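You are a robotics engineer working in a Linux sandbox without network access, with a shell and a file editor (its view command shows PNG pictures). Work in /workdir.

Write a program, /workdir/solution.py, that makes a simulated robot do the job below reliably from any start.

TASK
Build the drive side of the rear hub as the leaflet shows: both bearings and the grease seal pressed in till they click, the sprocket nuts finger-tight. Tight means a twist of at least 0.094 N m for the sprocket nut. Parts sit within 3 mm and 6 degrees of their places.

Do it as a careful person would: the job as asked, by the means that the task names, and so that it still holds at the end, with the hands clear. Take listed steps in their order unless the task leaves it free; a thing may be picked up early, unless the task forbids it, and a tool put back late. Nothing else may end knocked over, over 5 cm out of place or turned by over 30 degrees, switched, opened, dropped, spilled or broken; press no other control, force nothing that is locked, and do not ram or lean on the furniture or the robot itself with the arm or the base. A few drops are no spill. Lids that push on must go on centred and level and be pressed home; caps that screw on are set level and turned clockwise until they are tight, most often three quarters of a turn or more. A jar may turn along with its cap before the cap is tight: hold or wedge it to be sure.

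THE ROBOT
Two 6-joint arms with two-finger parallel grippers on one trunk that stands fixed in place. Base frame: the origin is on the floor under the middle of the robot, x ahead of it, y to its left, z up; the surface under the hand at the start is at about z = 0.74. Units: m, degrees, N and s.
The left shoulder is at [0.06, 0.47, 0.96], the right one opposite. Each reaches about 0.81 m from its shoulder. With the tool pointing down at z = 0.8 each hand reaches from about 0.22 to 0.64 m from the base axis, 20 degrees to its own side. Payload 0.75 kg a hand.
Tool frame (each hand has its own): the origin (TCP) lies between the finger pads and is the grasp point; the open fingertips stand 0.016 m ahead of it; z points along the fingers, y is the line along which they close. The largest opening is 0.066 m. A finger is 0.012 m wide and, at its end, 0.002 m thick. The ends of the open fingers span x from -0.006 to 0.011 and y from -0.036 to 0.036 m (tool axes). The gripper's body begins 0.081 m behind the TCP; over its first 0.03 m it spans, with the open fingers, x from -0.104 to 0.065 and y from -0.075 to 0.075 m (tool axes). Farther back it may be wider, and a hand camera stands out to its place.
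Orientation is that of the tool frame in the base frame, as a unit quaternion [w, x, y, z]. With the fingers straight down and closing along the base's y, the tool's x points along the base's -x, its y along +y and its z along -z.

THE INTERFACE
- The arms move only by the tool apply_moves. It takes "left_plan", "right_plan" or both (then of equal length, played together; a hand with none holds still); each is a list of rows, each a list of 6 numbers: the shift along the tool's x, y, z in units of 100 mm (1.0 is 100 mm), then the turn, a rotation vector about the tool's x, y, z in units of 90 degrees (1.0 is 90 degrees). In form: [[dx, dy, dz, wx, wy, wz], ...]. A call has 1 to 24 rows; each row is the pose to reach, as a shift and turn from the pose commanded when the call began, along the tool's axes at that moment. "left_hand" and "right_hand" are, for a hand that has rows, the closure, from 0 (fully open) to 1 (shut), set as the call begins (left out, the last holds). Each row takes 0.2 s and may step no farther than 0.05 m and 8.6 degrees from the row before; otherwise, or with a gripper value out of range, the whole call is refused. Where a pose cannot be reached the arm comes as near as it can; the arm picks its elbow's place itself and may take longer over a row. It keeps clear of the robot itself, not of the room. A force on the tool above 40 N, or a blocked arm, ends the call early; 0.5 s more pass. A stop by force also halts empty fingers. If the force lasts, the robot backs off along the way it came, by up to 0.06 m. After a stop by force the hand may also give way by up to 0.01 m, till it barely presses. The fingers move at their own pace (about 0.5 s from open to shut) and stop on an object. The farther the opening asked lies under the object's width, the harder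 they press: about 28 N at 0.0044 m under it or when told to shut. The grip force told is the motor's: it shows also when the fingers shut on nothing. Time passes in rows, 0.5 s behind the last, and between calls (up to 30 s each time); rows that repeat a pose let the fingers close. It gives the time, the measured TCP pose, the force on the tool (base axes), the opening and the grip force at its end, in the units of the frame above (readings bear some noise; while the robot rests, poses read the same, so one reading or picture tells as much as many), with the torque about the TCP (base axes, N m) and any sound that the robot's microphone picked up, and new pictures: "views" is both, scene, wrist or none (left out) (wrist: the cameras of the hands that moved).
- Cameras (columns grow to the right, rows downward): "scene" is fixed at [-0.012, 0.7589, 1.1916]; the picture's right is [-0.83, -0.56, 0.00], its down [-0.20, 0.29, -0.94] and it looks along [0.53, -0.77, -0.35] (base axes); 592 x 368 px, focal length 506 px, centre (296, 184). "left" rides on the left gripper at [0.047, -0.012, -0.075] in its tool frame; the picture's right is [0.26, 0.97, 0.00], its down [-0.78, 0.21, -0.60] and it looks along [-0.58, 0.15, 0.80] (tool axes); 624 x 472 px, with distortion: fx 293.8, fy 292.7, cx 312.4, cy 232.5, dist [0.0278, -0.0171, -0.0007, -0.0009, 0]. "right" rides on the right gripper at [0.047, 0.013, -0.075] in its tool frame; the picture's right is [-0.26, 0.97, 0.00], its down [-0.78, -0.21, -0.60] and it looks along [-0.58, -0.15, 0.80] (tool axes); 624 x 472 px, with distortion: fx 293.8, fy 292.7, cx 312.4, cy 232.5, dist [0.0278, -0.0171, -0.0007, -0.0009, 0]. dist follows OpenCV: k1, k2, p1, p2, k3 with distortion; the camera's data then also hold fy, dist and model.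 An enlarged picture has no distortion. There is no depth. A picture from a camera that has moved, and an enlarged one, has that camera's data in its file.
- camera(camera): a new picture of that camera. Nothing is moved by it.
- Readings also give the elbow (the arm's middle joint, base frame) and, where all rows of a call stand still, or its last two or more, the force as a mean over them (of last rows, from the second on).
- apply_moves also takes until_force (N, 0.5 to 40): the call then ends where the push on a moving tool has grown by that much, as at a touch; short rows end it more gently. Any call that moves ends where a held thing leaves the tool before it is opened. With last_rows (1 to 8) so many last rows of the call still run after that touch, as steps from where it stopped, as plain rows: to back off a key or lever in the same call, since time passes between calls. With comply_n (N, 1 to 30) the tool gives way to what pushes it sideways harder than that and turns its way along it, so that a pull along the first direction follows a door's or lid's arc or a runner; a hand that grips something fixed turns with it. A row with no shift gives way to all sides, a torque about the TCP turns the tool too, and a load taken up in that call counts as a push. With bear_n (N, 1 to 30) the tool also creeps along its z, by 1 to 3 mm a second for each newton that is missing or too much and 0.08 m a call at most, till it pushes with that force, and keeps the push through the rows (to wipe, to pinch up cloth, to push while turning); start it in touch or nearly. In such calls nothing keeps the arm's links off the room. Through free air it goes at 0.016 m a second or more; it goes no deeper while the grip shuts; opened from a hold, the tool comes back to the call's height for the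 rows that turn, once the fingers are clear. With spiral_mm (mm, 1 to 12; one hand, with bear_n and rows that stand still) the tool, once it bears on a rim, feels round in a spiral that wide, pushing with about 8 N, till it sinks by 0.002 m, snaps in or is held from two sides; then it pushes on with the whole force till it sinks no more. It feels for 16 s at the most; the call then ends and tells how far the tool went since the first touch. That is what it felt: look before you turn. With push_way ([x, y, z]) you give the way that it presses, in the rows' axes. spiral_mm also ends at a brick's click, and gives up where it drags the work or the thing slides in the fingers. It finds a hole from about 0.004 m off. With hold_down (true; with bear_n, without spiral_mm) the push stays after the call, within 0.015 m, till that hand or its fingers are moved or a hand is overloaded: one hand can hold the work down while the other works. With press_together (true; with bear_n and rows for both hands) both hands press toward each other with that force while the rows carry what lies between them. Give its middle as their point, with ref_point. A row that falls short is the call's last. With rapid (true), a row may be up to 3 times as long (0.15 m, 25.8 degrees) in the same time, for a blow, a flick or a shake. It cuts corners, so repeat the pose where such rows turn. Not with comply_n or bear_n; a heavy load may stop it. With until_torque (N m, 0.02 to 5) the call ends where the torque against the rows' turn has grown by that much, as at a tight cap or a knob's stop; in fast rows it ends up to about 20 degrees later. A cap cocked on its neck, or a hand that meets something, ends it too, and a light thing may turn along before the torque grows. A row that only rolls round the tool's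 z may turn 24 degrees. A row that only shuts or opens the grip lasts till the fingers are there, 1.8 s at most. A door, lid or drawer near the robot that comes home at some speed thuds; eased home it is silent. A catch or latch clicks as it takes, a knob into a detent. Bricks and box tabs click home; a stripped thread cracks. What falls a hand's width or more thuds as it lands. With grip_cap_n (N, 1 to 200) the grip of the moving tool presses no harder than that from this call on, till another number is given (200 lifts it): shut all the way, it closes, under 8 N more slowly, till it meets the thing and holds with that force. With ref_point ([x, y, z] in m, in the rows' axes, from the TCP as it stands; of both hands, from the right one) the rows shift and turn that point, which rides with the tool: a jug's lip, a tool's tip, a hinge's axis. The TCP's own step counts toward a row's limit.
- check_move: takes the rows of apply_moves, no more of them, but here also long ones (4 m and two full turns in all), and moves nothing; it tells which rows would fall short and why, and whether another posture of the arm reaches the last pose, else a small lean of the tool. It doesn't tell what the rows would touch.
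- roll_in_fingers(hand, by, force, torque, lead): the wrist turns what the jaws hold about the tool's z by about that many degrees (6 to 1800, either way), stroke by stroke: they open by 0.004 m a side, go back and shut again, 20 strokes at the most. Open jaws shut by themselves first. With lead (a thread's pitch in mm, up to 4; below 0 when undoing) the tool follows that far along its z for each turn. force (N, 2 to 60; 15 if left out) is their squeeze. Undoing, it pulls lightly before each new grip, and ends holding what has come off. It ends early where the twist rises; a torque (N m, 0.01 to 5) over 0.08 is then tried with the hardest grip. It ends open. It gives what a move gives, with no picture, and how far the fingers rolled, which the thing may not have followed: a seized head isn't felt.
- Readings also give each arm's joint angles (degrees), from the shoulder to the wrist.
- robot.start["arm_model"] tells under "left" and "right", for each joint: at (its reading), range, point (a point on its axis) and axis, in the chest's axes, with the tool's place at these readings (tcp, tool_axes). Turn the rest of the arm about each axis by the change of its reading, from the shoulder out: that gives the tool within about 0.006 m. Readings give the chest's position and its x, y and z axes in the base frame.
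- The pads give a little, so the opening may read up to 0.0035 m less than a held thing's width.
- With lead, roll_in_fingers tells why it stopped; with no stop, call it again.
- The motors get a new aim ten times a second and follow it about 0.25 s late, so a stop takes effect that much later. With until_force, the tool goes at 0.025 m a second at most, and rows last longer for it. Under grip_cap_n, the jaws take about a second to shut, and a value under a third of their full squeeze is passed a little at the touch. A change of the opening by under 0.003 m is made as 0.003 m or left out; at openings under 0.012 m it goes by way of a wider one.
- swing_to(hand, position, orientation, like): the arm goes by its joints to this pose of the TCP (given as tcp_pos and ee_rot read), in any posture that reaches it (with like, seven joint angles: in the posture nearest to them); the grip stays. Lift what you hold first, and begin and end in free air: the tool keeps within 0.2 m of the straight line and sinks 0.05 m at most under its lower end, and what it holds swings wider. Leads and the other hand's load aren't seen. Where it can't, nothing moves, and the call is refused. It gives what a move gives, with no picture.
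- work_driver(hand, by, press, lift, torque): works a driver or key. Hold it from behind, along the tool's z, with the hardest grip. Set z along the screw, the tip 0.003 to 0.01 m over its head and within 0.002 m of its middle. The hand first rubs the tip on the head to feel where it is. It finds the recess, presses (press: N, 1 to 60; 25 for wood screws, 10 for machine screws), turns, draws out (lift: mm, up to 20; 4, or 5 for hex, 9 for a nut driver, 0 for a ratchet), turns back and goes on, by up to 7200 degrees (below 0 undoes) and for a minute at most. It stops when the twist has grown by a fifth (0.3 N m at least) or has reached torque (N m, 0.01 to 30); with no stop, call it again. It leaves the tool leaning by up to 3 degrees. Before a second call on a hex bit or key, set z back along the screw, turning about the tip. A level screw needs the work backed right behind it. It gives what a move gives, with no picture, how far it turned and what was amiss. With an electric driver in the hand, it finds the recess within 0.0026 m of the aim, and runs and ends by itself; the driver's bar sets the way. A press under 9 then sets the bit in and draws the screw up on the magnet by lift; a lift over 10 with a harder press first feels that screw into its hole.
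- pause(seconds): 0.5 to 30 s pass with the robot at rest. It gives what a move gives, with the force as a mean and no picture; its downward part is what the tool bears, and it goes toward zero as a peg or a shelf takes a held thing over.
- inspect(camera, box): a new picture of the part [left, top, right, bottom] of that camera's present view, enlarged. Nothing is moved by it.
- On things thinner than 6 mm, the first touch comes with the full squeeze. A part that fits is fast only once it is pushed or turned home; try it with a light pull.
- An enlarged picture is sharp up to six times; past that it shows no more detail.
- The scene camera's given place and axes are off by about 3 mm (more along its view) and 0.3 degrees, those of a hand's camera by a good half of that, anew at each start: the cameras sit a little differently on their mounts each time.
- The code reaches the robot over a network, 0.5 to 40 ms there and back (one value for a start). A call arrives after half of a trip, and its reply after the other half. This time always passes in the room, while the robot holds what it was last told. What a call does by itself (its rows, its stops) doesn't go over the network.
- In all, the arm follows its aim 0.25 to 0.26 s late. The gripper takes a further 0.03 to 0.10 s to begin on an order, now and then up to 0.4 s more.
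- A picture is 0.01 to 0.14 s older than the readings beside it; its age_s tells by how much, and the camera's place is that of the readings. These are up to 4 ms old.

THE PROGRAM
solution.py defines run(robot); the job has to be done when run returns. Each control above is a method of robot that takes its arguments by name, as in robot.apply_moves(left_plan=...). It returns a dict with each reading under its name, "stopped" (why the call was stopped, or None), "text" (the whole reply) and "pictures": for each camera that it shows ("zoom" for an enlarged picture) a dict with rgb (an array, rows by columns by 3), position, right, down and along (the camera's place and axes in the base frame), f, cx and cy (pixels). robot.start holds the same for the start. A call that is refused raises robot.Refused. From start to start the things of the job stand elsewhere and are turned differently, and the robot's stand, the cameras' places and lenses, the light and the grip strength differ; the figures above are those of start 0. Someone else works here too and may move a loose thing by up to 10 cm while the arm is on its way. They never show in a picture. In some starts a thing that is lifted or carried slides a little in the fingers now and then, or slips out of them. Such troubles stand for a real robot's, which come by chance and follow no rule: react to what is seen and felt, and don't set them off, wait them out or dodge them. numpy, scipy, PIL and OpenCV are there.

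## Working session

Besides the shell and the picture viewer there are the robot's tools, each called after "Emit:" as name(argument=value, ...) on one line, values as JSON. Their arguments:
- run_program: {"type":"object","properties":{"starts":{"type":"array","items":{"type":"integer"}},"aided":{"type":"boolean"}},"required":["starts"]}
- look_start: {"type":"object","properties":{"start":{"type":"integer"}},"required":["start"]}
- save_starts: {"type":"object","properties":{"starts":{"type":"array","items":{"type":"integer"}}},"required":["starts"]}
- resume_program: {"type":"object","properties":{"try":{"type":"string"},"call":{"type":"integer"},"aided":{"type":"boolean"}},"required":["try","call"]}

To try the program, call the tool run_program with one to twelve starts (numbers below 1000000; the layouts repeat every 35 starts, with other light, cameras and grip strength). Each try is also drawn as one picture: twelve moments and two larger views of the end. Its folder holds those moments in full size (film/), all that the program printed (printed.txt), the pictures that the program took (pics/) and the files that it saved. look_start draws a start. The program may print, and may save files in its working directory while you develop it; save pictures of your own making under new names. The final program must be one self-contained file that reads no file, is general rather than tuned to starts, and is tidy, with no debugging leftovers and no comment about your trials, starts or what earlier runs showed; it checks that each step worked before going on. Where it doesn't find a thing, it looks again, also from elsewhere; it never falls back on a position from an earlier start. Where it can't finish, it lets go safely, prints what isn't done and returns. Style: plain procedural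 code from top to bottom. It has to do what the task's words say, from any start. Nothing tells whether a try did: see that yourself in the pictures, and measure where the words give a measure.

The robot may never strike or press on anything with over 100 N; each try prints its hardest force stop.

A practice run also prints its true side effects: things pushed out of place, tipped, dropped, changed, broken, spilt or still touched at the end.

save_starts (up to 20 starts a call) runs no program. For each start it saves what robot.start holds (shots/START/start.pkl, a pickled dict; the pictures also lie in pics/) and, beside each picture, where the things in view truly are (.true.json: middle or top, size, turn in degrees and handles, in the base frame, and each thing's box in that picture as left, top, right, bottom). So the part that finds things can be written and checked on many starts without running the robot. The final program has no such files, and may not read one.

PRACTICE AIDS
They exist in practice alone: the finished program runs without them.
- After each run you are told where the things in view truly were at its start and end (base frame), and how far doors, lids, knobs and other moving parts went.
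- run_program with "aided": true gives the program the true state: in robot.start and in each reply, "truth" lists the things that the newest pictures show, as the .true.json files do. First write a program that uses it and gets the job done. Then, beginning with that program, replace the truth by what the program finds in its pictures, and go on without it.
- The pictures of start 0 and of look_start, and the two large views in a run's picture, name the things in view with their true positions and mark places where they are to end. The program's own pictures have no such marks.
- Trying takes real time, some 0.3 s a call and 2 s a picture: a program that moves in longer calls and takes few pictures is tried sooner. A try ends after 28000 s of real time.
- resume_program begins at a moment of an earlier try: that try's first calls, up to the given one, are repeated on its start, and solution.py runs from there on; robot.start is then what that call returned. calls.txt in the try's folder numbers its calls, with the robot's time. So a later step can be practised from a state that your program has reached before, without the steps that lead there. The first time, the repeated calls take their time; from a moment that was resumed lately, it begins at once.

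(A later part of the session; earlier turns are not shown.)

```bash
cd /workdir; cat src/60_motion.py src/70_looking.py
```

```text
# ---------------------------------------------------------------- moving a soft arm

WIDEST = 66 * MM
STIFFNESS = np.array([0.75, 4.6, 3.96, 0.18, 0.65, 0.18]) / DEG
LEAST_STEP = np.array([0.1, 0.25, 0.3, 0.35, 0.27, 0.2]) * DEG
cell = SimpleNamespace()


def command(name, **arguments):
    reply = getattr(cell.robot, name)(**arguments)
    take_readings(reply)
    return reply


def take_readings(reply):
    for arm in cell.arms:
        arm.joints, arm.read_mount = read_joints(arm, reply), None
        arm.gap = reply[arm.hand + "_finger_gap"]
        arm.wrench = np.r_[reply[arm.hand + "_wrist_force"], reply[arm.hand + "_wrist_torque"]]
        if reply["stopped"] and arm.hand in reply["stopped"]:
            arm.aim, arm.astray = read_pose(reply, arm.hand), True
        elif arm.hand + " hand out of reach" in reply["text"]:
            arm.aim, arm.astray = tool_at(arm.told, arm.joints - dead_band(arm, arm.joints)[0]), True
    cell.clicks += any(line.startswith("heard") and ("snap" in line or "click" in line)
                       for line in reply["text"].splitlines())


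def tool_of(arm, joints=None):
    """Where the tool truly is at these readings of the joints."""
    return tool_at(arm.true, arm.joints if joints is None else joints)


def dead_band(arm, joints):
    """Middle and half width of the band in which each joint rests off its aim, from its sag and its friction."""
    elbow, wrist, tool, _ = links_of(arm.told, joints)
    load = -0.9 * sum(jacobian(arm.told, joints, point)[2] * (np.arange(6) < count) for point, count in (
        ((arm.told.shoulder + elbow) / 2, 2), ((elbow + wrist) / 2, 3), (wrist + 0.08 * tool[:3, 2], 6)))
    middle = np.array([0, 1.55, 0.9, 9.8, 1.3, 0]) * load * DEG
    if arm.held:
        weight = KINDS[arm.held.kind].mass * 9.81
        middle -= weight * jacobian(arm.told, joints, (tool @ arm.grasp)[:3, 3])[2] / STIFFNESS
    return middle + arm.bias, np.array([0.16, 0.2 + 0.75 * abs(load[1]), 0.36, 0.17, 0.19, 0.15]) * DEG


def spaced(arm, corners, pace):
    """Joint angles along a path, about `pace` apart at the tool; the first corner is left out."""
    path = []
    for start, end in zip(corners, corners[1:]):
        tools = tool_at(arm.told, start + np.linspace(0, 1, 9)[:, None] * (end - start))
        steps = np.array([step_between(a, b) for a, b in zip(tools, tools[1:])]) * 8
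        count = math.ceil(max(np.linalg.norm(steps[:, :3], axis=1).max() / pace, 1e-3,
                              np.linalg.norm(steps[:, 3:], axis=1).max() / (7.8 * DEG)))
        path += [start + (end - start) * (k + 1) / count for k in range(count)]
    return path


def play(arm, aims, **options):
    """Send joint aims as rows, rounded as the robot rounds them, which keeps its aim known. Tells whether they all
    ran. A warning that the held part is gone doesn't end the move, as a soft part also sets it off."""
    aims, warnings = list(aims), 0
    while aims:
        aims = spaced(arm, [joints_for(arm.told, arm.aim)] + aims, 46 * MM)
        part, aims, rows = np.array(aims[:24]), aims[24:], []
        for step in inverse(arm.aim) @ tool_at(arm.told, part):
            twist = np.round(turn_vector(step[:3, :3]) / (90 * DEG), 3)
            rotation = turn(twist * 90 * DEG)
            shift = np.round((step[:3, 3] + arm.told.lengths[2] * (rotation[:, 2] - step[:3, 2])) * 10, 3)
            rows.append(shift.tolist() + twist.tolist())
        arm.aim = arm.aim @ pose_of(shift / 10, rotation)
        reply = command("apply_moves", views="none", **{arm.hand + "_plan": rows}, **options)
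        if "out of reach" in reply["text"]:
            return False
        if reply["stopped"]:
            warnings += 1
            if "left the tool" not in reply["stopped"] or warnings > 3:
                return False
            cell.mishaps.append(carry(tool_of(arm), TIP))
            aims = list(part[effort(arm, part + dead_band(arm, arm.joints)[0]).argmin():]) + aims
    return True


def follow(arm, path, free=True, load=0.0, **options):
    """Take the joints along a path of readings, leading each through its dead band and by the give that a load
    (joint torques) causes. In free air, learn where the bands lie."""
    aims, previous = [], arm.joints
    lead = joints_for(arm.told, arm.aim) - arm.joints + dead_band(arm, arm.joints)[0]
    for joints in path:
        middle, half = dead_band(arm, joints)
        way = (joints - previous) / (0.03 * DEG)
        lead = np.clip(lead, -half, half)
        lead = lead + np.minimum(np.abs(way), 1) * (np.sign(way) * half - lead)
        aims.append(joints - middle + lead + load / STIFFNESS)
        before, previous = previous, joints
    done = play(arm, aims, **options)
    if done and free:
        middle, half = dead_band(arm, arm.joints)
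        lag, moved = arm.joints - joints_for(arm.told, arm.aim) - middle, arm.joints - before
        slid = (np.abs(moved) > 0.4 * LEAST_STEP) & ((len(path) == 1) | (moved * way > 0) & (np.abs(way) > 1))
        arm.bias = arm.bias + 0.45 * (lag - np.where(slid, -np.sign(moved) * half, np.clip(lag, -half, half)))
    return done


def miss_of(arm, goal, point):
    tool = tool_of(arm)
    return np.r_[carry(goal, point) - carry(tool, point), turn_vector(goal[:3, :3] @ tool[:3, :3].T)]


def correction(arm, goal, point):
    """Joint steps that mend a small miss. A joint sticks and then jumps, so as few as will do are used."""
    weights = 1 / np.r_[0.4 * MM, 0.4 * MM, 0.8 * MM, [0.6 * DEG] * 3]
    slopes = jacobian(arm.true, arm.joints, carry(tool_of(arm), point)) * weights[:, None]
    miss, choices = miss_of(arm, goal, point) * weights, []
    for used in itertools.product((0, 1), repeat=6):
        chosen = slopes * used
        step = np.linalg.solve(chosen.T @ chosen + np.eye(6) / (2 * DEG) ** 2, chosen.T @ miss)
        step = np.sign(step) * np.maximum(np.abs(step), 0.8 * LEAST_STEP) * used
        choices.append((((miss - slopes @ step) ** 2).sum() + ((0.35 * chosen * LEAST_STEP) ** 2).sum(), step))
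    return min(choices, key=lambda choice: choice[0])[1]


def settle(arm, goal, point=(0, 0, 0.012), aside=0.7 * MM, along=1.2 * MM, tries=8):
    """Close in on a pose until a point of the tool is within `aside` across and `along` in height."""
    for attempt in range(tries + 1):
        miss, slack = miss_of(arm, goal, point), 1 + 0.06 * attempt
        if np.hypot(*miss[:2]) < aside * slack and abs(miss[2]) < along * slack and np.linalg.norm(miss[3:]) < 1.5 * DEG:
            return True
        step = correction(arm, goal, point)
        step /= max(1.0, np.abs(step).max() / (6 * DEG))
        joints = np.clip(arm.joints + step, LOW_JOINTS - 3 * DEG, HIGH_JOINTS + np.array([3, 0, 3, 3, 3, 3]) * DEG)
        if attempt == tries or not follow(arm, [joints]):
            return False


def within_reach(arm, tool):
    """Joint readings for a pose, drawn in toward the shoulder if the arm is too short."""
    upper, lower, hand = arm.true.lengths
    reach = tool[:3, 3] - hand * tool[:3, 2] - arm.true.shoulder
    longest = upper ** 2 + lower ** 2 + 2 * upper * lower * math.cos(LOW_JOINTS[2] + arm.true.offsets[2])
    excess = max(0.0, math.hypot(*reach[:2]) - math.sqrt(longest - reach[2] ** 2))
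    return np.clip(joints_for(arm.true, shifted(tool, -excess * heading(bearing_of(reach)))), LOW_JOINTS, HIGH_JOINTS)


def slide(arm, goal, pace=20 * MM, free=True, **options):
    """Move the tool in a straight line."""
    start = tool_of(arm)
    step = step_between(start, goal)
    count = math.ceil(max(np.linalg.norm(step[:3]) / pace, np.linalg.norm(step[3:]) / (7 * DEG), 1e-3))
    path = [within_reach(arm, nudged(start, step * (k + 1) / count)) for k in range(count)]
    return follow(arm, path, free, **options)


def open_to(arm, gap):
    return {arm.hand + "_hand": float(np.clip(1 - gap / WIDEST, 0, 1))}


def grip(arm, gap, force=200):
    """Set the opening. With a capped force the jaws are slow, and get more time."""
    options = {arm.hand + "_plan": [[0] * 6], **open_to(arm, gap)}
    for _ in range(1 if force == 200 else 3):
        command("apply_moves", views="none", grip_cap_n=force, **options)


def off_trunk(arm, joints):
    """How far the hand's body is from the front of the robot's own trunk, taken as a plane that leans back."""
    reach = np.array([1, 0, 0.25]) @ tool_at(arm.told, joints)[:, :3]
    return (reach[:, :3] @ BODY_BALLS[:, :3].T + reach[:, 3:] - BODY_BALLS[:, 3]).min(1) - 0.386


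def room_for(arm, joints, balls, bodies, enough=12 * MM, floor=True):
    """The clearance of the forearm and of balls that ride on the tool, for an array of joint readings."""
    if len(joints) > 60:
        return np.concatenate([room_for(arm, part, balls, bodies, enough, floor) for part in np.array_split(joints, 2)])
    elbow, wrist, tools, _ = links_of(arm.true, joints)
    forearm = wrist[:, None] + np.array([0.15, 0.3, 0.45, 0.6])[:, None] * (elbow - wrist)[:, None]
    clouds = np.concatenate([balls[..., :3] @ np.swapaxes(tools[:, :3, :3], 1, 2) + tools[:, None, :3, 3], forearm], 1)
    radii = np.r_[balls.reshape((-1,) + balls.shape[-2:])[0, :, 3], [38 * MM] * 4]
    room = np.minimum(clearance(clouds, radii, bodies, enough), off_trunk(arm, joints))
    return np.minimum(room, (clouds[..., 2] - radii - floor_under(clouds, 1 * MM)).min(1)) if floor else room


def moving_balls(arm):
    balls = hand_cloud(arm.gap)
    if arm.held:
        points = carry(arm.grasp, KINDS[arm.held.kind].skin)
        balls = np.vstack([balls, np.c_[points, np.zeros(len(points))]])
    return balls


def raised(arm, joints, balls, level):
    tool = tool_of(arm, joints)
    rise = level - (carry(tool, balls[:, :3])[:, 2] - balls[:, 3]).min()
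    return within_reach(arm, shifted(tool, UP * rise)) if rise > 0 else joints


def route(arm, goal):
    """The corners of a path to these joint readings that leads over everything in between."""
    balls, bodies = moving_balls(arm), obstacles(arm.held)
    needed = min(20 * MM, room_for(arm, np.array([arm.joints, goal]), balls, bodies, 20 * MM).min()) - 1 * MM
    straight = [arm.joints] + spaced(arm, [arm.joints, goal], 40 * MM)
    for level in TABLE + np.array([0, 50, 80, 120, 150, 180, 210, 240]) * MM:
        corners = [arm.joints] + [raised(arm, joints, balls, level) for joints in straight] + [goal]
        corners = [joints for k, joints in enumerate(corners) if k == 0 or np.any(joints != corners[k - 1])]
        path = np.array(spaced(arm, corners, 15 * MM) + [goal])
        away = np.minimum(*(np.linalg.norm((tool_of(arm, path) - tool_of(arm, end))[:, :3, 3], axis=1)
                            for end in (arm.joints, goal)))
        if np.all(room_for(arm, path, balls, bodies, 20 * MM) > np.minimum(needed + 0.2 * away, 19 * MM)):
            break
    return corners


def travel(arm, goal, **options):
    """Take the arm to these joint readings; after a stop it rises and goes on slowly. Tells whether it got there."""
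    arm.parked = False
    arm.bias = arm.bias * (arm.astray or np.abs(goal - arm.joints).max() < 20 * DEG)
    for pace in (42 * MM, 15 * MM):
        if follow(arm, spaced(arm, route(arm, goal), pace) + [goal], **options):
            return True
        slide(arm, shifted(tool_of(arm), UP * 25 * MM), pace=8 * MM)
    return False


def park(arm):
    """Fold the arm away on its own side; a swing there also makes its aim known again."""
    joints = np.array([-8 * np.sign(arm.told.shoulder[1]), -8, 95, 0, 85, np.clip(arm.joints[5] / DEG, -150, 150)]) * DEG
    travel(arm, joints)
    arm.parked = True
    if arm.astray:
        tool = tool_at(arm.told, joints)
        position, (x, y, z, w) = np.round(tool[:3, 3], 3), np.round(Rotation.from_matrix(tool[:3, :3]).as_quat(), 3)
        command("swing_to", hand=arm.hand, position=position.tolist(), orientation=[float(v) for v in (w, x, y, z)])
        arm.aim = pose_of(position, Rotation.from_quat([x, y, z, w]).as_matrix())
        arm.bias, arm.astray = np.zeros(6), False


def take_turn(arm):
    for other in cell.arms:
        if other is not arm and not other.parked:
            park(other)


# ---------------------------------------------------------------- looking, and learning the arms' errors from the hub

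def look(arm, centre=None, radius=0.0):
    """A picture from the hand's camera, enlarged on a ball if one is given; its pose is corrected. The places
    that later pictures give, against that of the first since a reading, show how the arm has crept."""
    optics, share = arm.optics, 1.0
    if centre is not None:
        optics.pose = tool_of(arm) @ arm.mount
        rim = pixels_of(optics, centre + radius * np.vstack([optics.pose[:3, :2].T, -optics.pose[:3, :2].T]))
        share = np.clip((np.ptp(rim, axis=0) / optics.size).max(), 1 / 6, 1)
    if share > 0.9:
        view = view_of(cell.robot.camera(camera=arm.hand)["pictures"][arm.hand])
    else:
        half = optics.size / 2 * share
        middle = np.clip((rim.min(0) + rim.max(0)) / 2, half, optics.size - half)
        box = [round(v) for v in np.r_[middle - half, middle + half]]
        view = view_of(cell.robot.inspect(camera=arm.hand, box=box)["pictures"]["zoom"])
    if arm.read_mount is None:
        arm.read_mount = inverse(tool_at(arm.told, arm.joints)) @ view.pose
    arm.joints = joints_for(arm.told, view.pose @ inverse(arm.read_mount))
    view.arm, view.gap, view.joints = arm, arm.gap, arm.joints
    place_view(view)
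    mask_fingers(view, view.tool, arm.gap)
    return view


def place_view(view):
    view.tool = tool_of(view.arm, view.joints)
    view.pose = view.tool @ view.arm.mount


def viewpoints(arm, target, distances, spot=-16 * DEG):
    """Joint readings that show a point in the part of the picture that the fingers leave free, the angle of
    each line of sight from the vertical, and its length."""
    azimuth, slant, roll, distance = (grid.ravel() for grid in np.meshgrid(
        np.arange(0, 360, 20) * DEG, np.arange(0, 61, 10) * DEG, np.arange(0, 360, 20) * DEG, distances))
    sight = spin(2, azimuth) @ spin(1, math.pi - slant) @ spin(2, roll)
    cameras = np.tile(np.eye(4), (len(sight), 1, 1))
    cameras[:, :3, :3] = sight @ turn([spot, 0, 0])
    cameras[:, :3, 3] = target - sight[:, :, 2] * distance[:, None]
    tools = cameras @ inverse(arm.mount)
    joints = joints_for(arm.true, tools)
    good = (joint_margin(joints) > 3 * DEG) & (tools[:, 2, 2] < -0.5)
    return joints[good], slant[good], distance[good]


def effort(arm, joints):
    """About how long the way to these joint readings is, in metres at the tool."""
    return np.abs((joints - arm.joints) * [0.6, 0.6, 0.4, 0.33, 0.33, 0.33]).max(-1)


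def first_clear(arm, joints, cost, needed):
    """The cheapest of these joint readings at which the hand is clear of everything, or None."""
    order = np.argsort(cost)
    for batch in np.array_split(order, len(order) // 40 + 1):
        if len(batch):
            clear = room_for(arm, joints[batch], moving_balls(arm), obstacles(arm.held), needed) >= needed
            if clear.any():
                return joints[batch[clear.argmax()]]
    return None


def look_down_on(arm, target, distance, slant=0.0):
    """Bring the camera over a point. Tells whether a place for it was found."""
    take_turn(arm)
    joints, slants, distances = viewpoints(arm, target, distance * np.array([1, 1.15, 1.3, 1.5]))
    goal = first_clear(arm, joints, 3 * np.abs(slants - slant) + 6 * distances + 0.6 * effort(arm, joints), 60 * MM)
    return goal is not None and travel(arm, goal)


def wobble_at(view, point):
    """The covariance, about a point, of what the readings leave unknown of a camera's pose."""
    away = lever(point - view.tool[:3, 3] + view.arm.true.lengths[2] * view.tool[:3, 2])
    return away @ np.linalg.inv(firmness(0.4 * MM, 0.12 * DEG)) @ away.T


def take_sighting(view, found):
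    """Note where a view showed the hub and its tray, and work out anew the errors of that arm and its camera."""
    arm, chain = view.arm, view.arm.true
    firm = np.linalg.inv(4 * np.linalg.inv(found.firm + firmness(0.1, 1.0)) + wobble_at(view, found.pose[:3, 3]))
    arm.sightings.append((view.joints, inverse(view.pose) @ found.pose, firm))
    spread = np.r_[[0.3] * 3, np.array([0.3, 0.3, 20, 1e-3, 1, 1, 3, 2, 4]) * DEG, [1.8 * MM] * 3, [0.2 * DEG] * 3]
    for _ in range(3):
        normal = np.diag(1 / spread ** 2)
        pull = -normal @ np.r_[0, 0, 0, turn_vector(turn_onto(UP, chain.axes[:, 2]))[:2], 0, chain.offsets,
                               step_between(arm.told_mount, arm.mount)]
        for joints, seen, firm in arm.sightings:
            tool = tool_of(arm, joints)
            camera = tool @ arm.mount
            hub = camera @ seen
            slopes = np.hstack([lever(hub[:3, 3] - chain.shoulder), jacobian(chain, joints, hub[:3, 3]),
                                lever(hub[:3, 3] - camera[:3, 3]) @ np.kron(np.eye(2), tool[:3, :3])])
            miss = step_between(ORIGIN, hub)
            weight = firm / max(1.0, miss @ firm @ miss / 25) ** 0.5
            normal += slopes.T @ weight @ slopes
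            pull -= slopes.T @ weight @ miss
        step = np.linalg.solve(normal, pull)
        chain.shoulder, chain.axes = chain.shoulder + step[:3], turn(step[3:6]) @ chain.axes
        chain.offsets, arm.mount = chain.offsets + step[6:12], nudged(arm.mount, step[12:])
    place_view(view)


def search_hub(view):
    """The best fit of the hub anywhere on the table in a picture."""
    best, where = -1.0, ORIGIN
    steps = np.arange(-48, 49, 6) * MM
    shifts = np.stack(np.meshgrid(steps, steps, [0]), -1).reshape(-1, 3)
    for x, y in itertools.product(np.arange(-0.2, 0.21, 0.1), np.arange(-0.4, 0.41, 0.1)):
        pose = pose_of((x, y, 0))
        points, tangents = outline(view, HUB, pose, most=200)
        if len(points) > 60:
            normals = drawn(view, points, tangents, pose)[1]
            scores = agreement(view, pixels_of(view, carry(pose, points) + shifts[:, None]), normals, 2).mean(1)
            if scores.max() * min(1, len(points) / 200) > best:
                best, where = scores.max() * min(1, len(points) / 200), shifted(pose, shifts[scores.argmax()])
    return fit(view, HUB, where, firmness(0.02, 4 * DEG), search=10, reaches=(9, 7, 5, 3, 3))


def find_hub(arm):
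    """Look over the table from several places until the hub shows."""
    for x, y in ((0, 0), (0, -0.18), (0, 0.18), (0.1, 0), (-0.1, -0.08)):
        if look_down_on(arm, np.array([x, y, 0]), 0.4):
            view = look(arm)
            found = search_hub(view)
            if found.share > 0.55 and found.count > 200:
                for other in cell.arms:
                    if other is not arm and not other.sightings:
                        other.true.shoulder = other.true.shoulder - found.pose[:3, 3] * [1, 1, 0]
                take_sighting(view, found)
                return True
    return False


def calibrate(arm):
    """See the hub from postures that differ as much as they can."""
    top = UP * 60 * MM
    joints, slant, distance = viewpoints(arm, top, [0.22, 0.27, 0.33, 0.4])
    scale, visited, doubt = np.array([3, 3, 1.5, 1, 1.5, 0.5]), [arm.joints], 12 * MM
    for _ in range(7):
        novelty = np.min([np.linalg.norm((joints - seen) * scale, axis=1) for seen in visited], 0)
        goal = first_clear(arm, joints, 8 * distance + 0.7 * effort(arm, joints) - np.minimum(novelty, 2), 45 * MM)
        if goal is None:
            break
        visited.append(goal)
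        travel(arm, goal)
        view = look(arm, top, 85 * MM + doubt)
        found = fit(view, HUB, ORIGIN, firmness(doubt, doubt * 5), search=view.focal[0] * doubt * 10,
                    reaches=(12, 7, 4, 3))
        if found.share > 0.5 and found.count > 150:
            take_sighting(view, found)
            doubt = max(4 * MM, 0.7 * doubt)
    return len(arm.sightings) >= 4


def set_up(robot):
    cell.robot, cell.clicks, cell.mishaps, cell.failures = robot, 0, [], []
    cell.hub = SimpleNamespace(kind="hub", pose=ORIGIN, placed=True)
    cell.things = [cell.hub]
    cell.arms = [new_arm(robot.start, hand) for hand in HANDS]
    take_readings(robot.start)
    for arm in cell.arms:
        arm.true.shoulder = arm.told.shoulder - [0.53, 0.05, 0.74 - TABLE]
        arm.aim, arm.astray, arm.parked = tool_at(arm.told, arm.joints), True, False
        arm.bias, arm.held, arm.sightings = np.zeros(6), None, []
        arm.optics = view_of(robot.start["pictures"][arm.hand])
        arm.mount = arm.told_mount = inverse(arm.aim) @ arm.optics.pose
```

```bash
cd /workdir; cat src/75_planning.py src/85_nuts.py
```

```text
# ---------------------------------------------------------------- choosing an arm, a grip and places to regrip

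TIP = np.array([2.5, 0, 16]) * MM
TOES = TIP + np.array([[-6, 0, 0], [6, 0, 0]]) * MM
SLACK = 8 * MM
REGRIP = 5.0


def pinches(width, toes, bites=(6,), middle=(0, 0), across=90, tilts=range(-60, 61, 3), cost=0.0, frame=ORIGIN):
    """Grips as (tool pose in the part's frame, width, cost). The jaws close along the bearing `across`, their
    lowest corner is at a height in `toes`, and their tips reach `bites` past the middle; the first of each is best."""
    grips = []
    for tilt, roll, toe, bite in itertools.product(tilts, (0, 180), toes, bites):
        axes = spin(2, (across - 90) * DEG) @ spin(1, (180 - tilt) * DEG) @ spin(2, roll * DEG)
        anchor = TIP - UP * bite * MM
        place = np.r_[np.array(middle) * MM, toe * MM - ((TOES - anchor) @ axes[2]).min()]
        grips.append((frame @ pose_of(place - axes @ anchor, axes), width * MM,
                      cost + 0.5 * toes.index(toe) + 0.5 * bites.index(bite)))
    return grips


def upside_down(kind):
    return pose_of(UP * KINDS[kind].height, np.diag([-1.0, 1, -1]))


def grips_for(kind):
    level, steep = range(0, 61, 3), range(0, 91, 3)
    if kind == "tube":
        return pinches(19.5, (32, 17), (6, 3.5), tilts=steep)
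    if kind in ("hub bearing", "carrier bearing"):
        return pinches(2 * KINDS[kind].radius / MM, (4.8,), (6.5,), tilts=level)
    if kind == "seal":
        return pinches(40, (2.8,), (6.5,), tilts=level) + pinches(7.6, (1.5,), (3,), (0, 16.2), tilts=level, cost=6)
    if kind == "collar":
        return pinches(24, (9.5, 3), (6, 3.5), tilts=steep)
    if kind == "O-ring":
        rolled = [pose_of(np.array([-25, 0, 1.5]) * MM, spin(1, -roll * DEG)) for roll in (20, 25, 30, 35)]
        return (pinches(4, (1,), (3,), middle=(0, 25), tilts=range(-45, 46, 3), cost=1)
                + sum((pinches(4, (-0.6,), (0,), across=0, tilts=[0], frame=frame) for frame in rolled), []))
    if kind == "sleeve":
        return (pinches(16.6, (4.2,), (6, 3), tilts=steep)
                + pinches(23, (8,), (3,), tilts=steep, cost=1, frame=upside_down(kind)))
    if kind == "nut":
        return pinches(13, (2.6,), (2.5, 5), tilts=steep) + sum((
            pinches(15, (2.2,), (2.5, 1), across=0, tilts=steep, cost=2, frame=frame)
            for frame in (ORIGIN, upside_down(kind))), [])
    if kind == "carrier":
        return sum((pinches(53.8, (24,), (7,), across=across, tilts=level) for across in range(0, 90, 10)), [])
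    if kind == "sprocket":
        return sum((pinches(44.5, (1.5,), (3.5,), 50 * heading(k * 360 / 34 * DEG)[:2], k * 360 / 34)
                    for k in range(17)), [])
    on_end = pose_of(np.array([-13.55, 0, 10.5]) * MM, spin(1, 90 * DEG))
    return sum((pinches(27.5, (11, 3), middle=(0.2, side * 8), across=0)
                + pinches(34.3, (13,), middle=(0, side * 23.4), cost=5)
                + pinches(19, (13,), middle=(0, side * 11), across=0, cost=1, frame=on_end)
                + pinches(27.5, (11,), middle=(-0.2, side * 8), across=0, cost=1, frame=upside_down(kind))
                for side in (-1, 1)), [])


def prepare_grips():
    for name in set(KINDS) - {"hub", "driver"}:
        kind = KINDS[name]
        kind.grips, kind.widths, kind.costs = map(np.array, zip(*grips_for(name)))
        count = kind.folds or 24
        turns = [pose_of(rotation=spin(2, k * 2 * math.pi / count)) for k in range(count)]
        kind.turns = np.array(turns + [upside_down(name) @ each for each in turns if kind.flips])


def posture_cost(arm, tools, widths):
    """How awkward each tool pose is for an arm, more so if one like it has failed; infinite if it is out of reach
    or down on the table."""
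    cost = np.full(tools.shape[:-2], np.inf)
    fair = tools[..., 2, 2] < -0.4
    tools, widths = tools[fair], np.broadcast_to(widths, fair.shape)[fair]
    joints = joints_for(arm.true, tools)
    toes = np.vstack([TOES, TOES]) + np.multiply.outer(widths / 2 + SLACK / 2 + 2 * MM, np.outer([1, 1, -1, -1], [0, 1, 0]))
    toes = toes @ np.swapaxes(tools[:, :3, :3], 1, 2) + tools[:, None, :3, 3]
    body = (tools[:, 2, :3] @ BODY_BALLS[:, :3].T + tools[:, 2, 3:] - BODY_BALLS[:, 3]).min(1)
    margin = joint_margin(joints)
    good = (margin > 4 * DEG) & (body > TABLE + 2 * MM) & ((toes[..., 2] - floor_under(toes, 1 * MM)).min(1) > 0.8 * MM)
    sight = tools[:, 2, :3] @ unit(TIP - arm.mount[:3, 3])
    awkward = (1.5 * (1 - tools[:, 2, 2] ** 2) + 5 * np.maximum(0, 0.68 + tools[:, 2, 2]) + 4 * tools[:, 2, 1] ** 2
               + 1.5 * (1 - sight ** 2) + 6 * np.maximum(0, 0.5 + sight)
               + np.maximum(0, 1 - margin / (14 * DEG)) + 3 * np.maximum(0, 1 - (joints[:, 2] - 16 * DEG) / (36 * DEG)) ** 2)
    for failed in cell.failures:
        alike = (tools[:, :3, :3] * failed[:3, :3]).sum((1, 2)) > 2.85
        awkward += 1.5 * (alike & (np.linalg.norm(tools[:, :3, 3] - failed[:3, 3], axis=1) < 20 * MM))
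    cost[fair] = np.where(good, awkward, np.inf)
    return cost


def site_of(thing, pose, drop=0.0, toll=0.0, place=None, climb=55 * MM):
    """A pose in which a part can rest, with the cost of each arm, turn of the part and grip there. It is come to from
    `climb` above, and may be let go up to `drop` above it. A site on the work has its `place` there."""
    kind = KINDS[thing.kind]
    cost = np.stack([posture_cost(arm, pose @ kind.turns[:, None] @ kind.grips, kind.widths) for arm in cell.arms])
    return SimpleNamespace(pose=pose, drop=drop, place=place, climb=climb, cost=cost + toll, checked=np.isinf(cost),
                           rise=np.zeros(cost.shape, np.float32))


def way_up(tool):
    """The way in which open jaws leave a part: as near to upward as their faces allow."""
    return unit(UP - tool[..., :3, 1] * tool[..., 2:3, 1])


def check_site(thing, site, side, turns, grips):
    """Find out how low the open hand can go there, and raise the costs by how tight it is."""
    kind, arm = KINDS[thing.kind], cell.arms[side]
    held, balls = kind.turns[turns] @ kind.grips[grips], hand_cloud(kind.widths[grips] + SLACK)
    roomy = balls + np.multiply.outer(np.minimum(0.12 * (TIP[2] - balls[..., 2]), 10 * MM), [0, 0, 0, 1])
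    others = obstacles(thing)

    def room(which, rise, cloud, bodies, floor=True):
        moved = site.pose @ held[which]
        moved[:, :3, 3] += (UP if site.drop else way_up(moved)) * np.reshape(rise, (-1, 1))
        joints = joints_for(arm.true, moved)
        return np.where(joint_margin(joints) > 2 * DEG, room_for(arm, joints, cloud[which], bodies, 3 * MM, floor), -1)

    rise = np.full(len(held), np.inf)
    left = np.flatnonzero(room(slice(None), 0, balls, [(kind.solids, site.pose)]) > 0.8 * MM)
    for height in np.arange(0, site.drop + 0.1 * MM, 2 * MM):
        if len(left):
            clear = room(left, height, balls, others) > 1.2 * MM
            rise[left[clear]], left = height, left[~clear]
    extra, fair = rise * 100, np.flatnonzero(np.isfinite(rise))
    for height in (9 * MM, 20 * MM, 35 * MM, 55 * MM, site.climb):
        if len(fair):
            clear = room(fair, np.maximum(height, rise[fair] + min(height, 35 * MM)), balls, others) > 1.2 * MM
            extra[fair[~clear]], fair = np.inf, fair[clear]
    if len(fair):
        extra[fair] += 0.3 * np.maximum(0, 3 - room(fair, rise[fair], roomy, others, floor=False) / MM)
    site.cost[side, turns, grips] += extra
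    site.rise[side, turns, grips], site.checked[side, turns, grips] = rise, True


def cheapest_way(thing, start, goals, relays):
    """The moves (arm's side, grip, site from, site to) that bring a part to one of its goals, and their cost."""
    kind, sites = KINDS[thing.kind], [start] + relays + goals
    least = np.array([site.cost.min(1) for site in sites]) + kind.costs / 2
    while True:
        to_go = [np.where(np.arange(len(sites)) > len(relays), 0.0, np.inf)]
        for _ in range(4 if relays else 1):
            onward = (least + to_go[-1][:, None, None]).min(0)
            to_go.append(np.minimum(to_go[-1], (least + onward).min((1, 2)) + REGRIP))
        if np.isinf(to_go[-1][0]):
            return [], np.inf
        moves, here, sure = [], 0, True
        for rest in to_go[-2::-1]:
            if here <= len(relays):
                totals = least[here] + least + rest[:, None, None]
                there, side, grip = np.unravel_index(totals.argmin(), totals.shape)
                moves.append((side, grip, sites[here], sites[there]))
                for end, other in ((here, there), (there, here)):
                    site = sites[end]
                    hope = np.where(site.checked[side], np.inf, site.cost[side] + least[other, side] + kind.costs / 2)
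                    if np.isfinite(hope[site.cost[side, :, grip].argmin(), grip]):
                        best = np.argsort(hope, axis=None)[:min(40, np.isfinite(hope).sum())]
                        check_site(thing, site, side, *np.unravel_index(best, hope.shape))
                        least[end], sure = site.cost.min(1) + kind.costs / 2, False
                here = there
        if sure:
            return moves, to_go[-1][0]


def easiest_of(thing, tools, gaps, tolls, most):
    """The arm and the number of the least awkward of some tool poses that the hand can come down to, or None."""
    costs = np.array([posture_cost(arm, tools, gaps) + tolls + 0.7 * arm.parked for arm in cell.arms])
    order = np.argsort(costs, axis=None)[:min(most, np.isfinite(costs).sum())]
    for side, k in np.array(np.unravel_index(order, costs.shape)).T:
        arm, balls = cell.arms[side], hand_cloud(np.broadcast_to(gaps, len(tools))[k])
        path = joints_for(arm.true, np.array([shifted(tools[k], UP * rise * MM) for rise in (0.5, 12, 25, 45)]))
        if joint_margin(path).min() > 0 and room_for(arm, path, balls, obstacles(thing), 3 * MM).min() > 0.8 * MM:
            return arm, k
    return None


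def rested(kind, rotation, spot):
    """The pose of a part that is turned so and touches the tray or the table with its middle over a spot."""
    pose = pose_of(np.r_[spot[:2], 0], rotation) @ pose_of(-UP * kind.height / 2)
    points = carry(pose, kind.skin)
    return shifted(pose, -UP * (points[:, 2] - floor_under(points)).min())


def free_spots(thing, count):
    """Places on the tray with room for a part, far from each other and best near to both arms."""
    kind = KINDS[thing.kind]
    (x0, y0), (x1, y1) = SLAB[0].corners.min(0) + kind.reach + 8 * MM, SLAB[0].corners.max(0) - kind.reach - 8 * MM
    spots = np.stack(np.meshgrid(np.arange(x0, x1, 10 * MM), np.arange(y0, y1, 10 * MM), [0.0]), -1).reshape(-1, 3)
    column = np.array([3, 12, 21, 50])[:, None] * MM * UP
    room = np.full(len(spots), 0.1)
    for solids, pose in obstacles(thing):
        for solid in solids:
            near = np.linalg.norm(spots - carry(pose, solid.points).mean(0), axis=1) < 0.25
            points = carry(inverse(pose), (spots[near, None] + column).reshape(-1, 3))
            room[near] = np.minimum(room[near], distance_to(solid, points).reshape(-1, len(column)).min(1))
    room -= kind.radius
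    farthest = np.max([np.linalg.norm(spots - arm.true.shoulder, axis=1) for arm in cell.arms], 0)
    worth, chosen = np.where(room > 5 * MM, 3 * np.minimum(room, 30 * MM) - farthest, -np.inf), []
    while len(chosen) < count and np.isfinite(worth.max()):
        chosen.append(spots[worth.argmax()])
        worth[np.linalg.norm(spots - chosen[-1], axis=1) < 45 * MM] = -np.inf
    return chosen


def tray_sites(thing, fall):
    """Sites on free spots of the tray for a part that is tipped over by so many degrees."""
    kind, on_side = KINDS[thing.kind], fall % 180 != 0
    yaws = range(0, 360, 30) if on_side else range(0, 360 // kind.folds, 20) if kind.folds else [0]
    return [site_of(thing, rested(kind, spin(2, yaw * DEG) @ lying(thing.kind, fall), spot), toll=1.0 * on_side)
            for spot in free_spots(thing, 5 if on_side else 10) for yaw in yaws]


def falls_of(thing):
    """The lies that a part has gone through, from upright to its present one."""
    falls, cosine = (0,) + FALLS.get(thing.kind, ()), np.clip(thing.pose[2, 2], -1, 1)
    tilt = math.acos(abs(cosine) if KINDS[thing.kind].flips else cosine) / DEG
    return falls[:1 + np.abs(np.abs(falls) - tilt).argmin()]


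def way_out(thing):
    """The shortest level shift that takes a part out from under any loose one that hangs over it."""
    points, ways = carry(thing.pose, KINDS[thing.kind].skin), spin(2, np.arange(0, 360, 20) * DEG)[:, :, 0]
    loose = obstacles(thing, *[other for other in cell.things if other.placed])[1:]

    def room(shifts, bodies):
        return clearance(points + shifts[:, None], np.zeros(len(points)), bodies, 3 * MM)

    for length in np.arange(0, 61, 4) * MM:
        above = np.min([room(ways * length + UP * rise * MM, loose) for rise in (4, 8, 12, 18)], 0)
        if above.max() > (2.5 if length else -0.5) * MM:
            return ways[above.argmax()] * length
        ways = ways[room(ways * (length + 4 * MM), obstacles(thing)) > -0.5 * MM]
        if not len(ways):
            break
    return np.zeros(3)


# ---------------------------------------------------------------- turning nuts
# The studs lie too far off for an upright tool, so the hand leans, and swings about the stud stroke by stroke.

STEP = 5 * DEG
FACE = 60 * DEG
NUT_OPENING = 21 * MM
PITCH = 1.25 * MM
THREAD = 7.7 * MM
TIGHT = 0.094


def plan_strokes(nut, foot):
    """The best arm and grip for turning a nut that ends with its foot at a point, and the bearings of the grip
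    from which and to which it swings."""
    grips, _, costs = map(np.array, zip(*pinches(13, (3.5, 5.5), (4, 8), tilts=range(0, 67, 3))))
    bearings = np.arange(0, -2 * math.pi, -STEP)
    tools = np.array([pose_of(foot, spin(2, bearing)) for bearing in bearings]) @ grips[:, None]
    choices = []
    for arm in cell.arms:
        cost, joints = posture_cost(arm, tools, 13 * MM) + costs[:, None], joints_for(arm.true, tools)
        fair = np.isfinite(cost)
        room = room_for(arm, joints[fair], hand_cloud(NUT_OPENING), obstacles(nut), 2.5 * MM) if fair.any() else 0
        cost[fair] += np.where(room > 0.5 * MM, 2.5 - room / MM, np.inf)
        onward = np.where(np.abs(np.roll(joints, -1, 1) - joints).max(-1) < 4 * STEP, np.roll(cost, -1, 1), np.inf)
        for count in range(1, 13):
            cost = np.maximum(cost, np.roll(onward, 1 - count, 1))
            number, first = np.unravel_index(cost.argmin(), cost.shape)
            choices.append((cost[number, first] + 24 / count - (count == 12), arm, grips[number],
                            bearings[first], bearings[first] - STEP * count))
    cost, *plan = min(choices, key=lambda choice: choice[0])
    return plan if np.isfinite(cost) else None


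def see_nut(arm, nut, foot):
    """Measure how a nut stands on its stud. Tells whether it is there."""
    view = look(arm, foot + UP * 8 * MM, 20 * MM)
    poses = [pose_of(foot + UP * rise * MM, spin(2, yaw * DEG)) for rise in (0, 3, 6, 9) for yaw in range(0, 60, 15)]
    firm = firmness(np.array([1.5, 1.5, 3]) * MM, np.array([1, 1, 10]) * DEG)
    found = best_fit(view, KINDS["nut"].solids, poses, lambda _: firm, obstacles(nut), view.focal[0] * 0.025)
    if found.share > 0.6:
        nut.pose = found.pose
    print('   nut', round(found.share, 2), np.round((found.pose[:3, 3] - foot) / MM, 1), round(bearing_of(found.pose[:3, 0]) / DEG % 60))  #D
    return found.share > 0.6


def screw_down(nut, base, stud):
    """Turn a nut down its stud until the shut jaws slip round it. Tells whether it ended low and tight."""
    plan = plan_strokes(nut, carry(base.pose, stud))
    if plan is None:
        return False
    arm, grasp, first, last = plan
    anchor, at = inverse(grasp)[:3, 3], first
    print('== screw', arm.hand, round(first / DEG % 360), round((first - last) / DEG), 'tilt', round(angle_between(grasp[:3, 2], -UP) / DEG), 'cam', round(grasp[2, 0], 1))  #D

    def tool_for(bearing, rise=0.0):
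        """The carrier has some play; aiming a little toward the stud's proper place keeps it in the middle."""
        proper = base.pose[:3, 3] + 50 * MM * heading(round(bearing_of(nut.pose[:3, 3]) / (90 * DEG)) * 90 * DEG)
        pull = np.clip(proper - nut.pose[:3, 3], -0.8 * MM, 0.8 * MM) * [1, 1, 0]
        return pose_of(nut.pose[:3, 3] + pull + UP * rise, spin(2, bearing)) @ grasp

    def seen():
        return see_nut(arm, nut, carry(base.pose, stud))

    def height():
        return nut.pose[2, 3] - carry(base.pose, stud)[2]

    def flats():
        return bearing_of(nut.pose[:3, 0])

    def twist():
        return arm.wrench[5] + np.cross((tool_of(arm) - nut.pose)[:3, 3], arm.wrench[:3])[2]

    def swing(end, gap, push=0.0):
        nonlocal at
        bearings, at = np.linspace(at, end, 1 + math.ceil(abs(end - at) / (7.6 * DEG))), end
        follow(arm, [within_reach(arm, tool_for(bearing)) for bearing in bearings], gap > 0,
               bearing_load(arm, anchor, push), **open_to(arm, gap))

    def stroke(start, end):
        swing(start, NUT_OPENING)
        settle(arm, tool_for(start), anchor, 1.6 * MM, 1.4 * MM, tries=3)
        swing(end, 0.0, 1.5 * (height() > 6 * MM))
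        nut.pose = shifted(nut.pose, -UP * np.clip(height(), 0, PITCH * (start - end) / (2 * math.pi)))

    def holds_fast():
        before, end = flats(), max(last, min(first - 12 * DEG, last + (flats() - 25 * DEG - last) % FACE))
        start = min(first, end + 25 * DEG)
        stroke(start, end)
        wound = twist()
        grip(arm, NUT_OPENING)
        print('   twist', round(wound - twist(), 2), round((start - end) / DEG))  #D
        return seen() and abs(wrapped(flats() - before, FACE)) < 0.3 * (start - end) and wound - twist() > TIGHT

    take_turn(arm)
    travel(arm, within_reach(arm, tool_for(first, 30 * MM)), **open_to(arm, WIDEST))
    register(arm, base, carry(base.pose, stud))
    if not seen():
        return False
    grip(arm, NUT_OPENING)
    slide(arm, tool_for(first), pace=5 * MM)
    tight = False
    for _ in range(14):
        start = min(first, last + STEP + (flats() - last - STEP) % FACE)
        for _ in range(math.ceil(np.clip(height() / PITCH + 0.2, 0.3, 0.99) * 2 * math.pi / (first - last))):
            stroke(start, last)
            start = first
        grip(arm, NUT_OPENING)
        if not seen():
            break
        tight = height() < 1 * MM and holds_fast()
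        if tight:
            break
    slide(arm, tool_for(at, 45 * MM), pace=7 * MM)
    grip(arm, WIDEST)
    return tight
```

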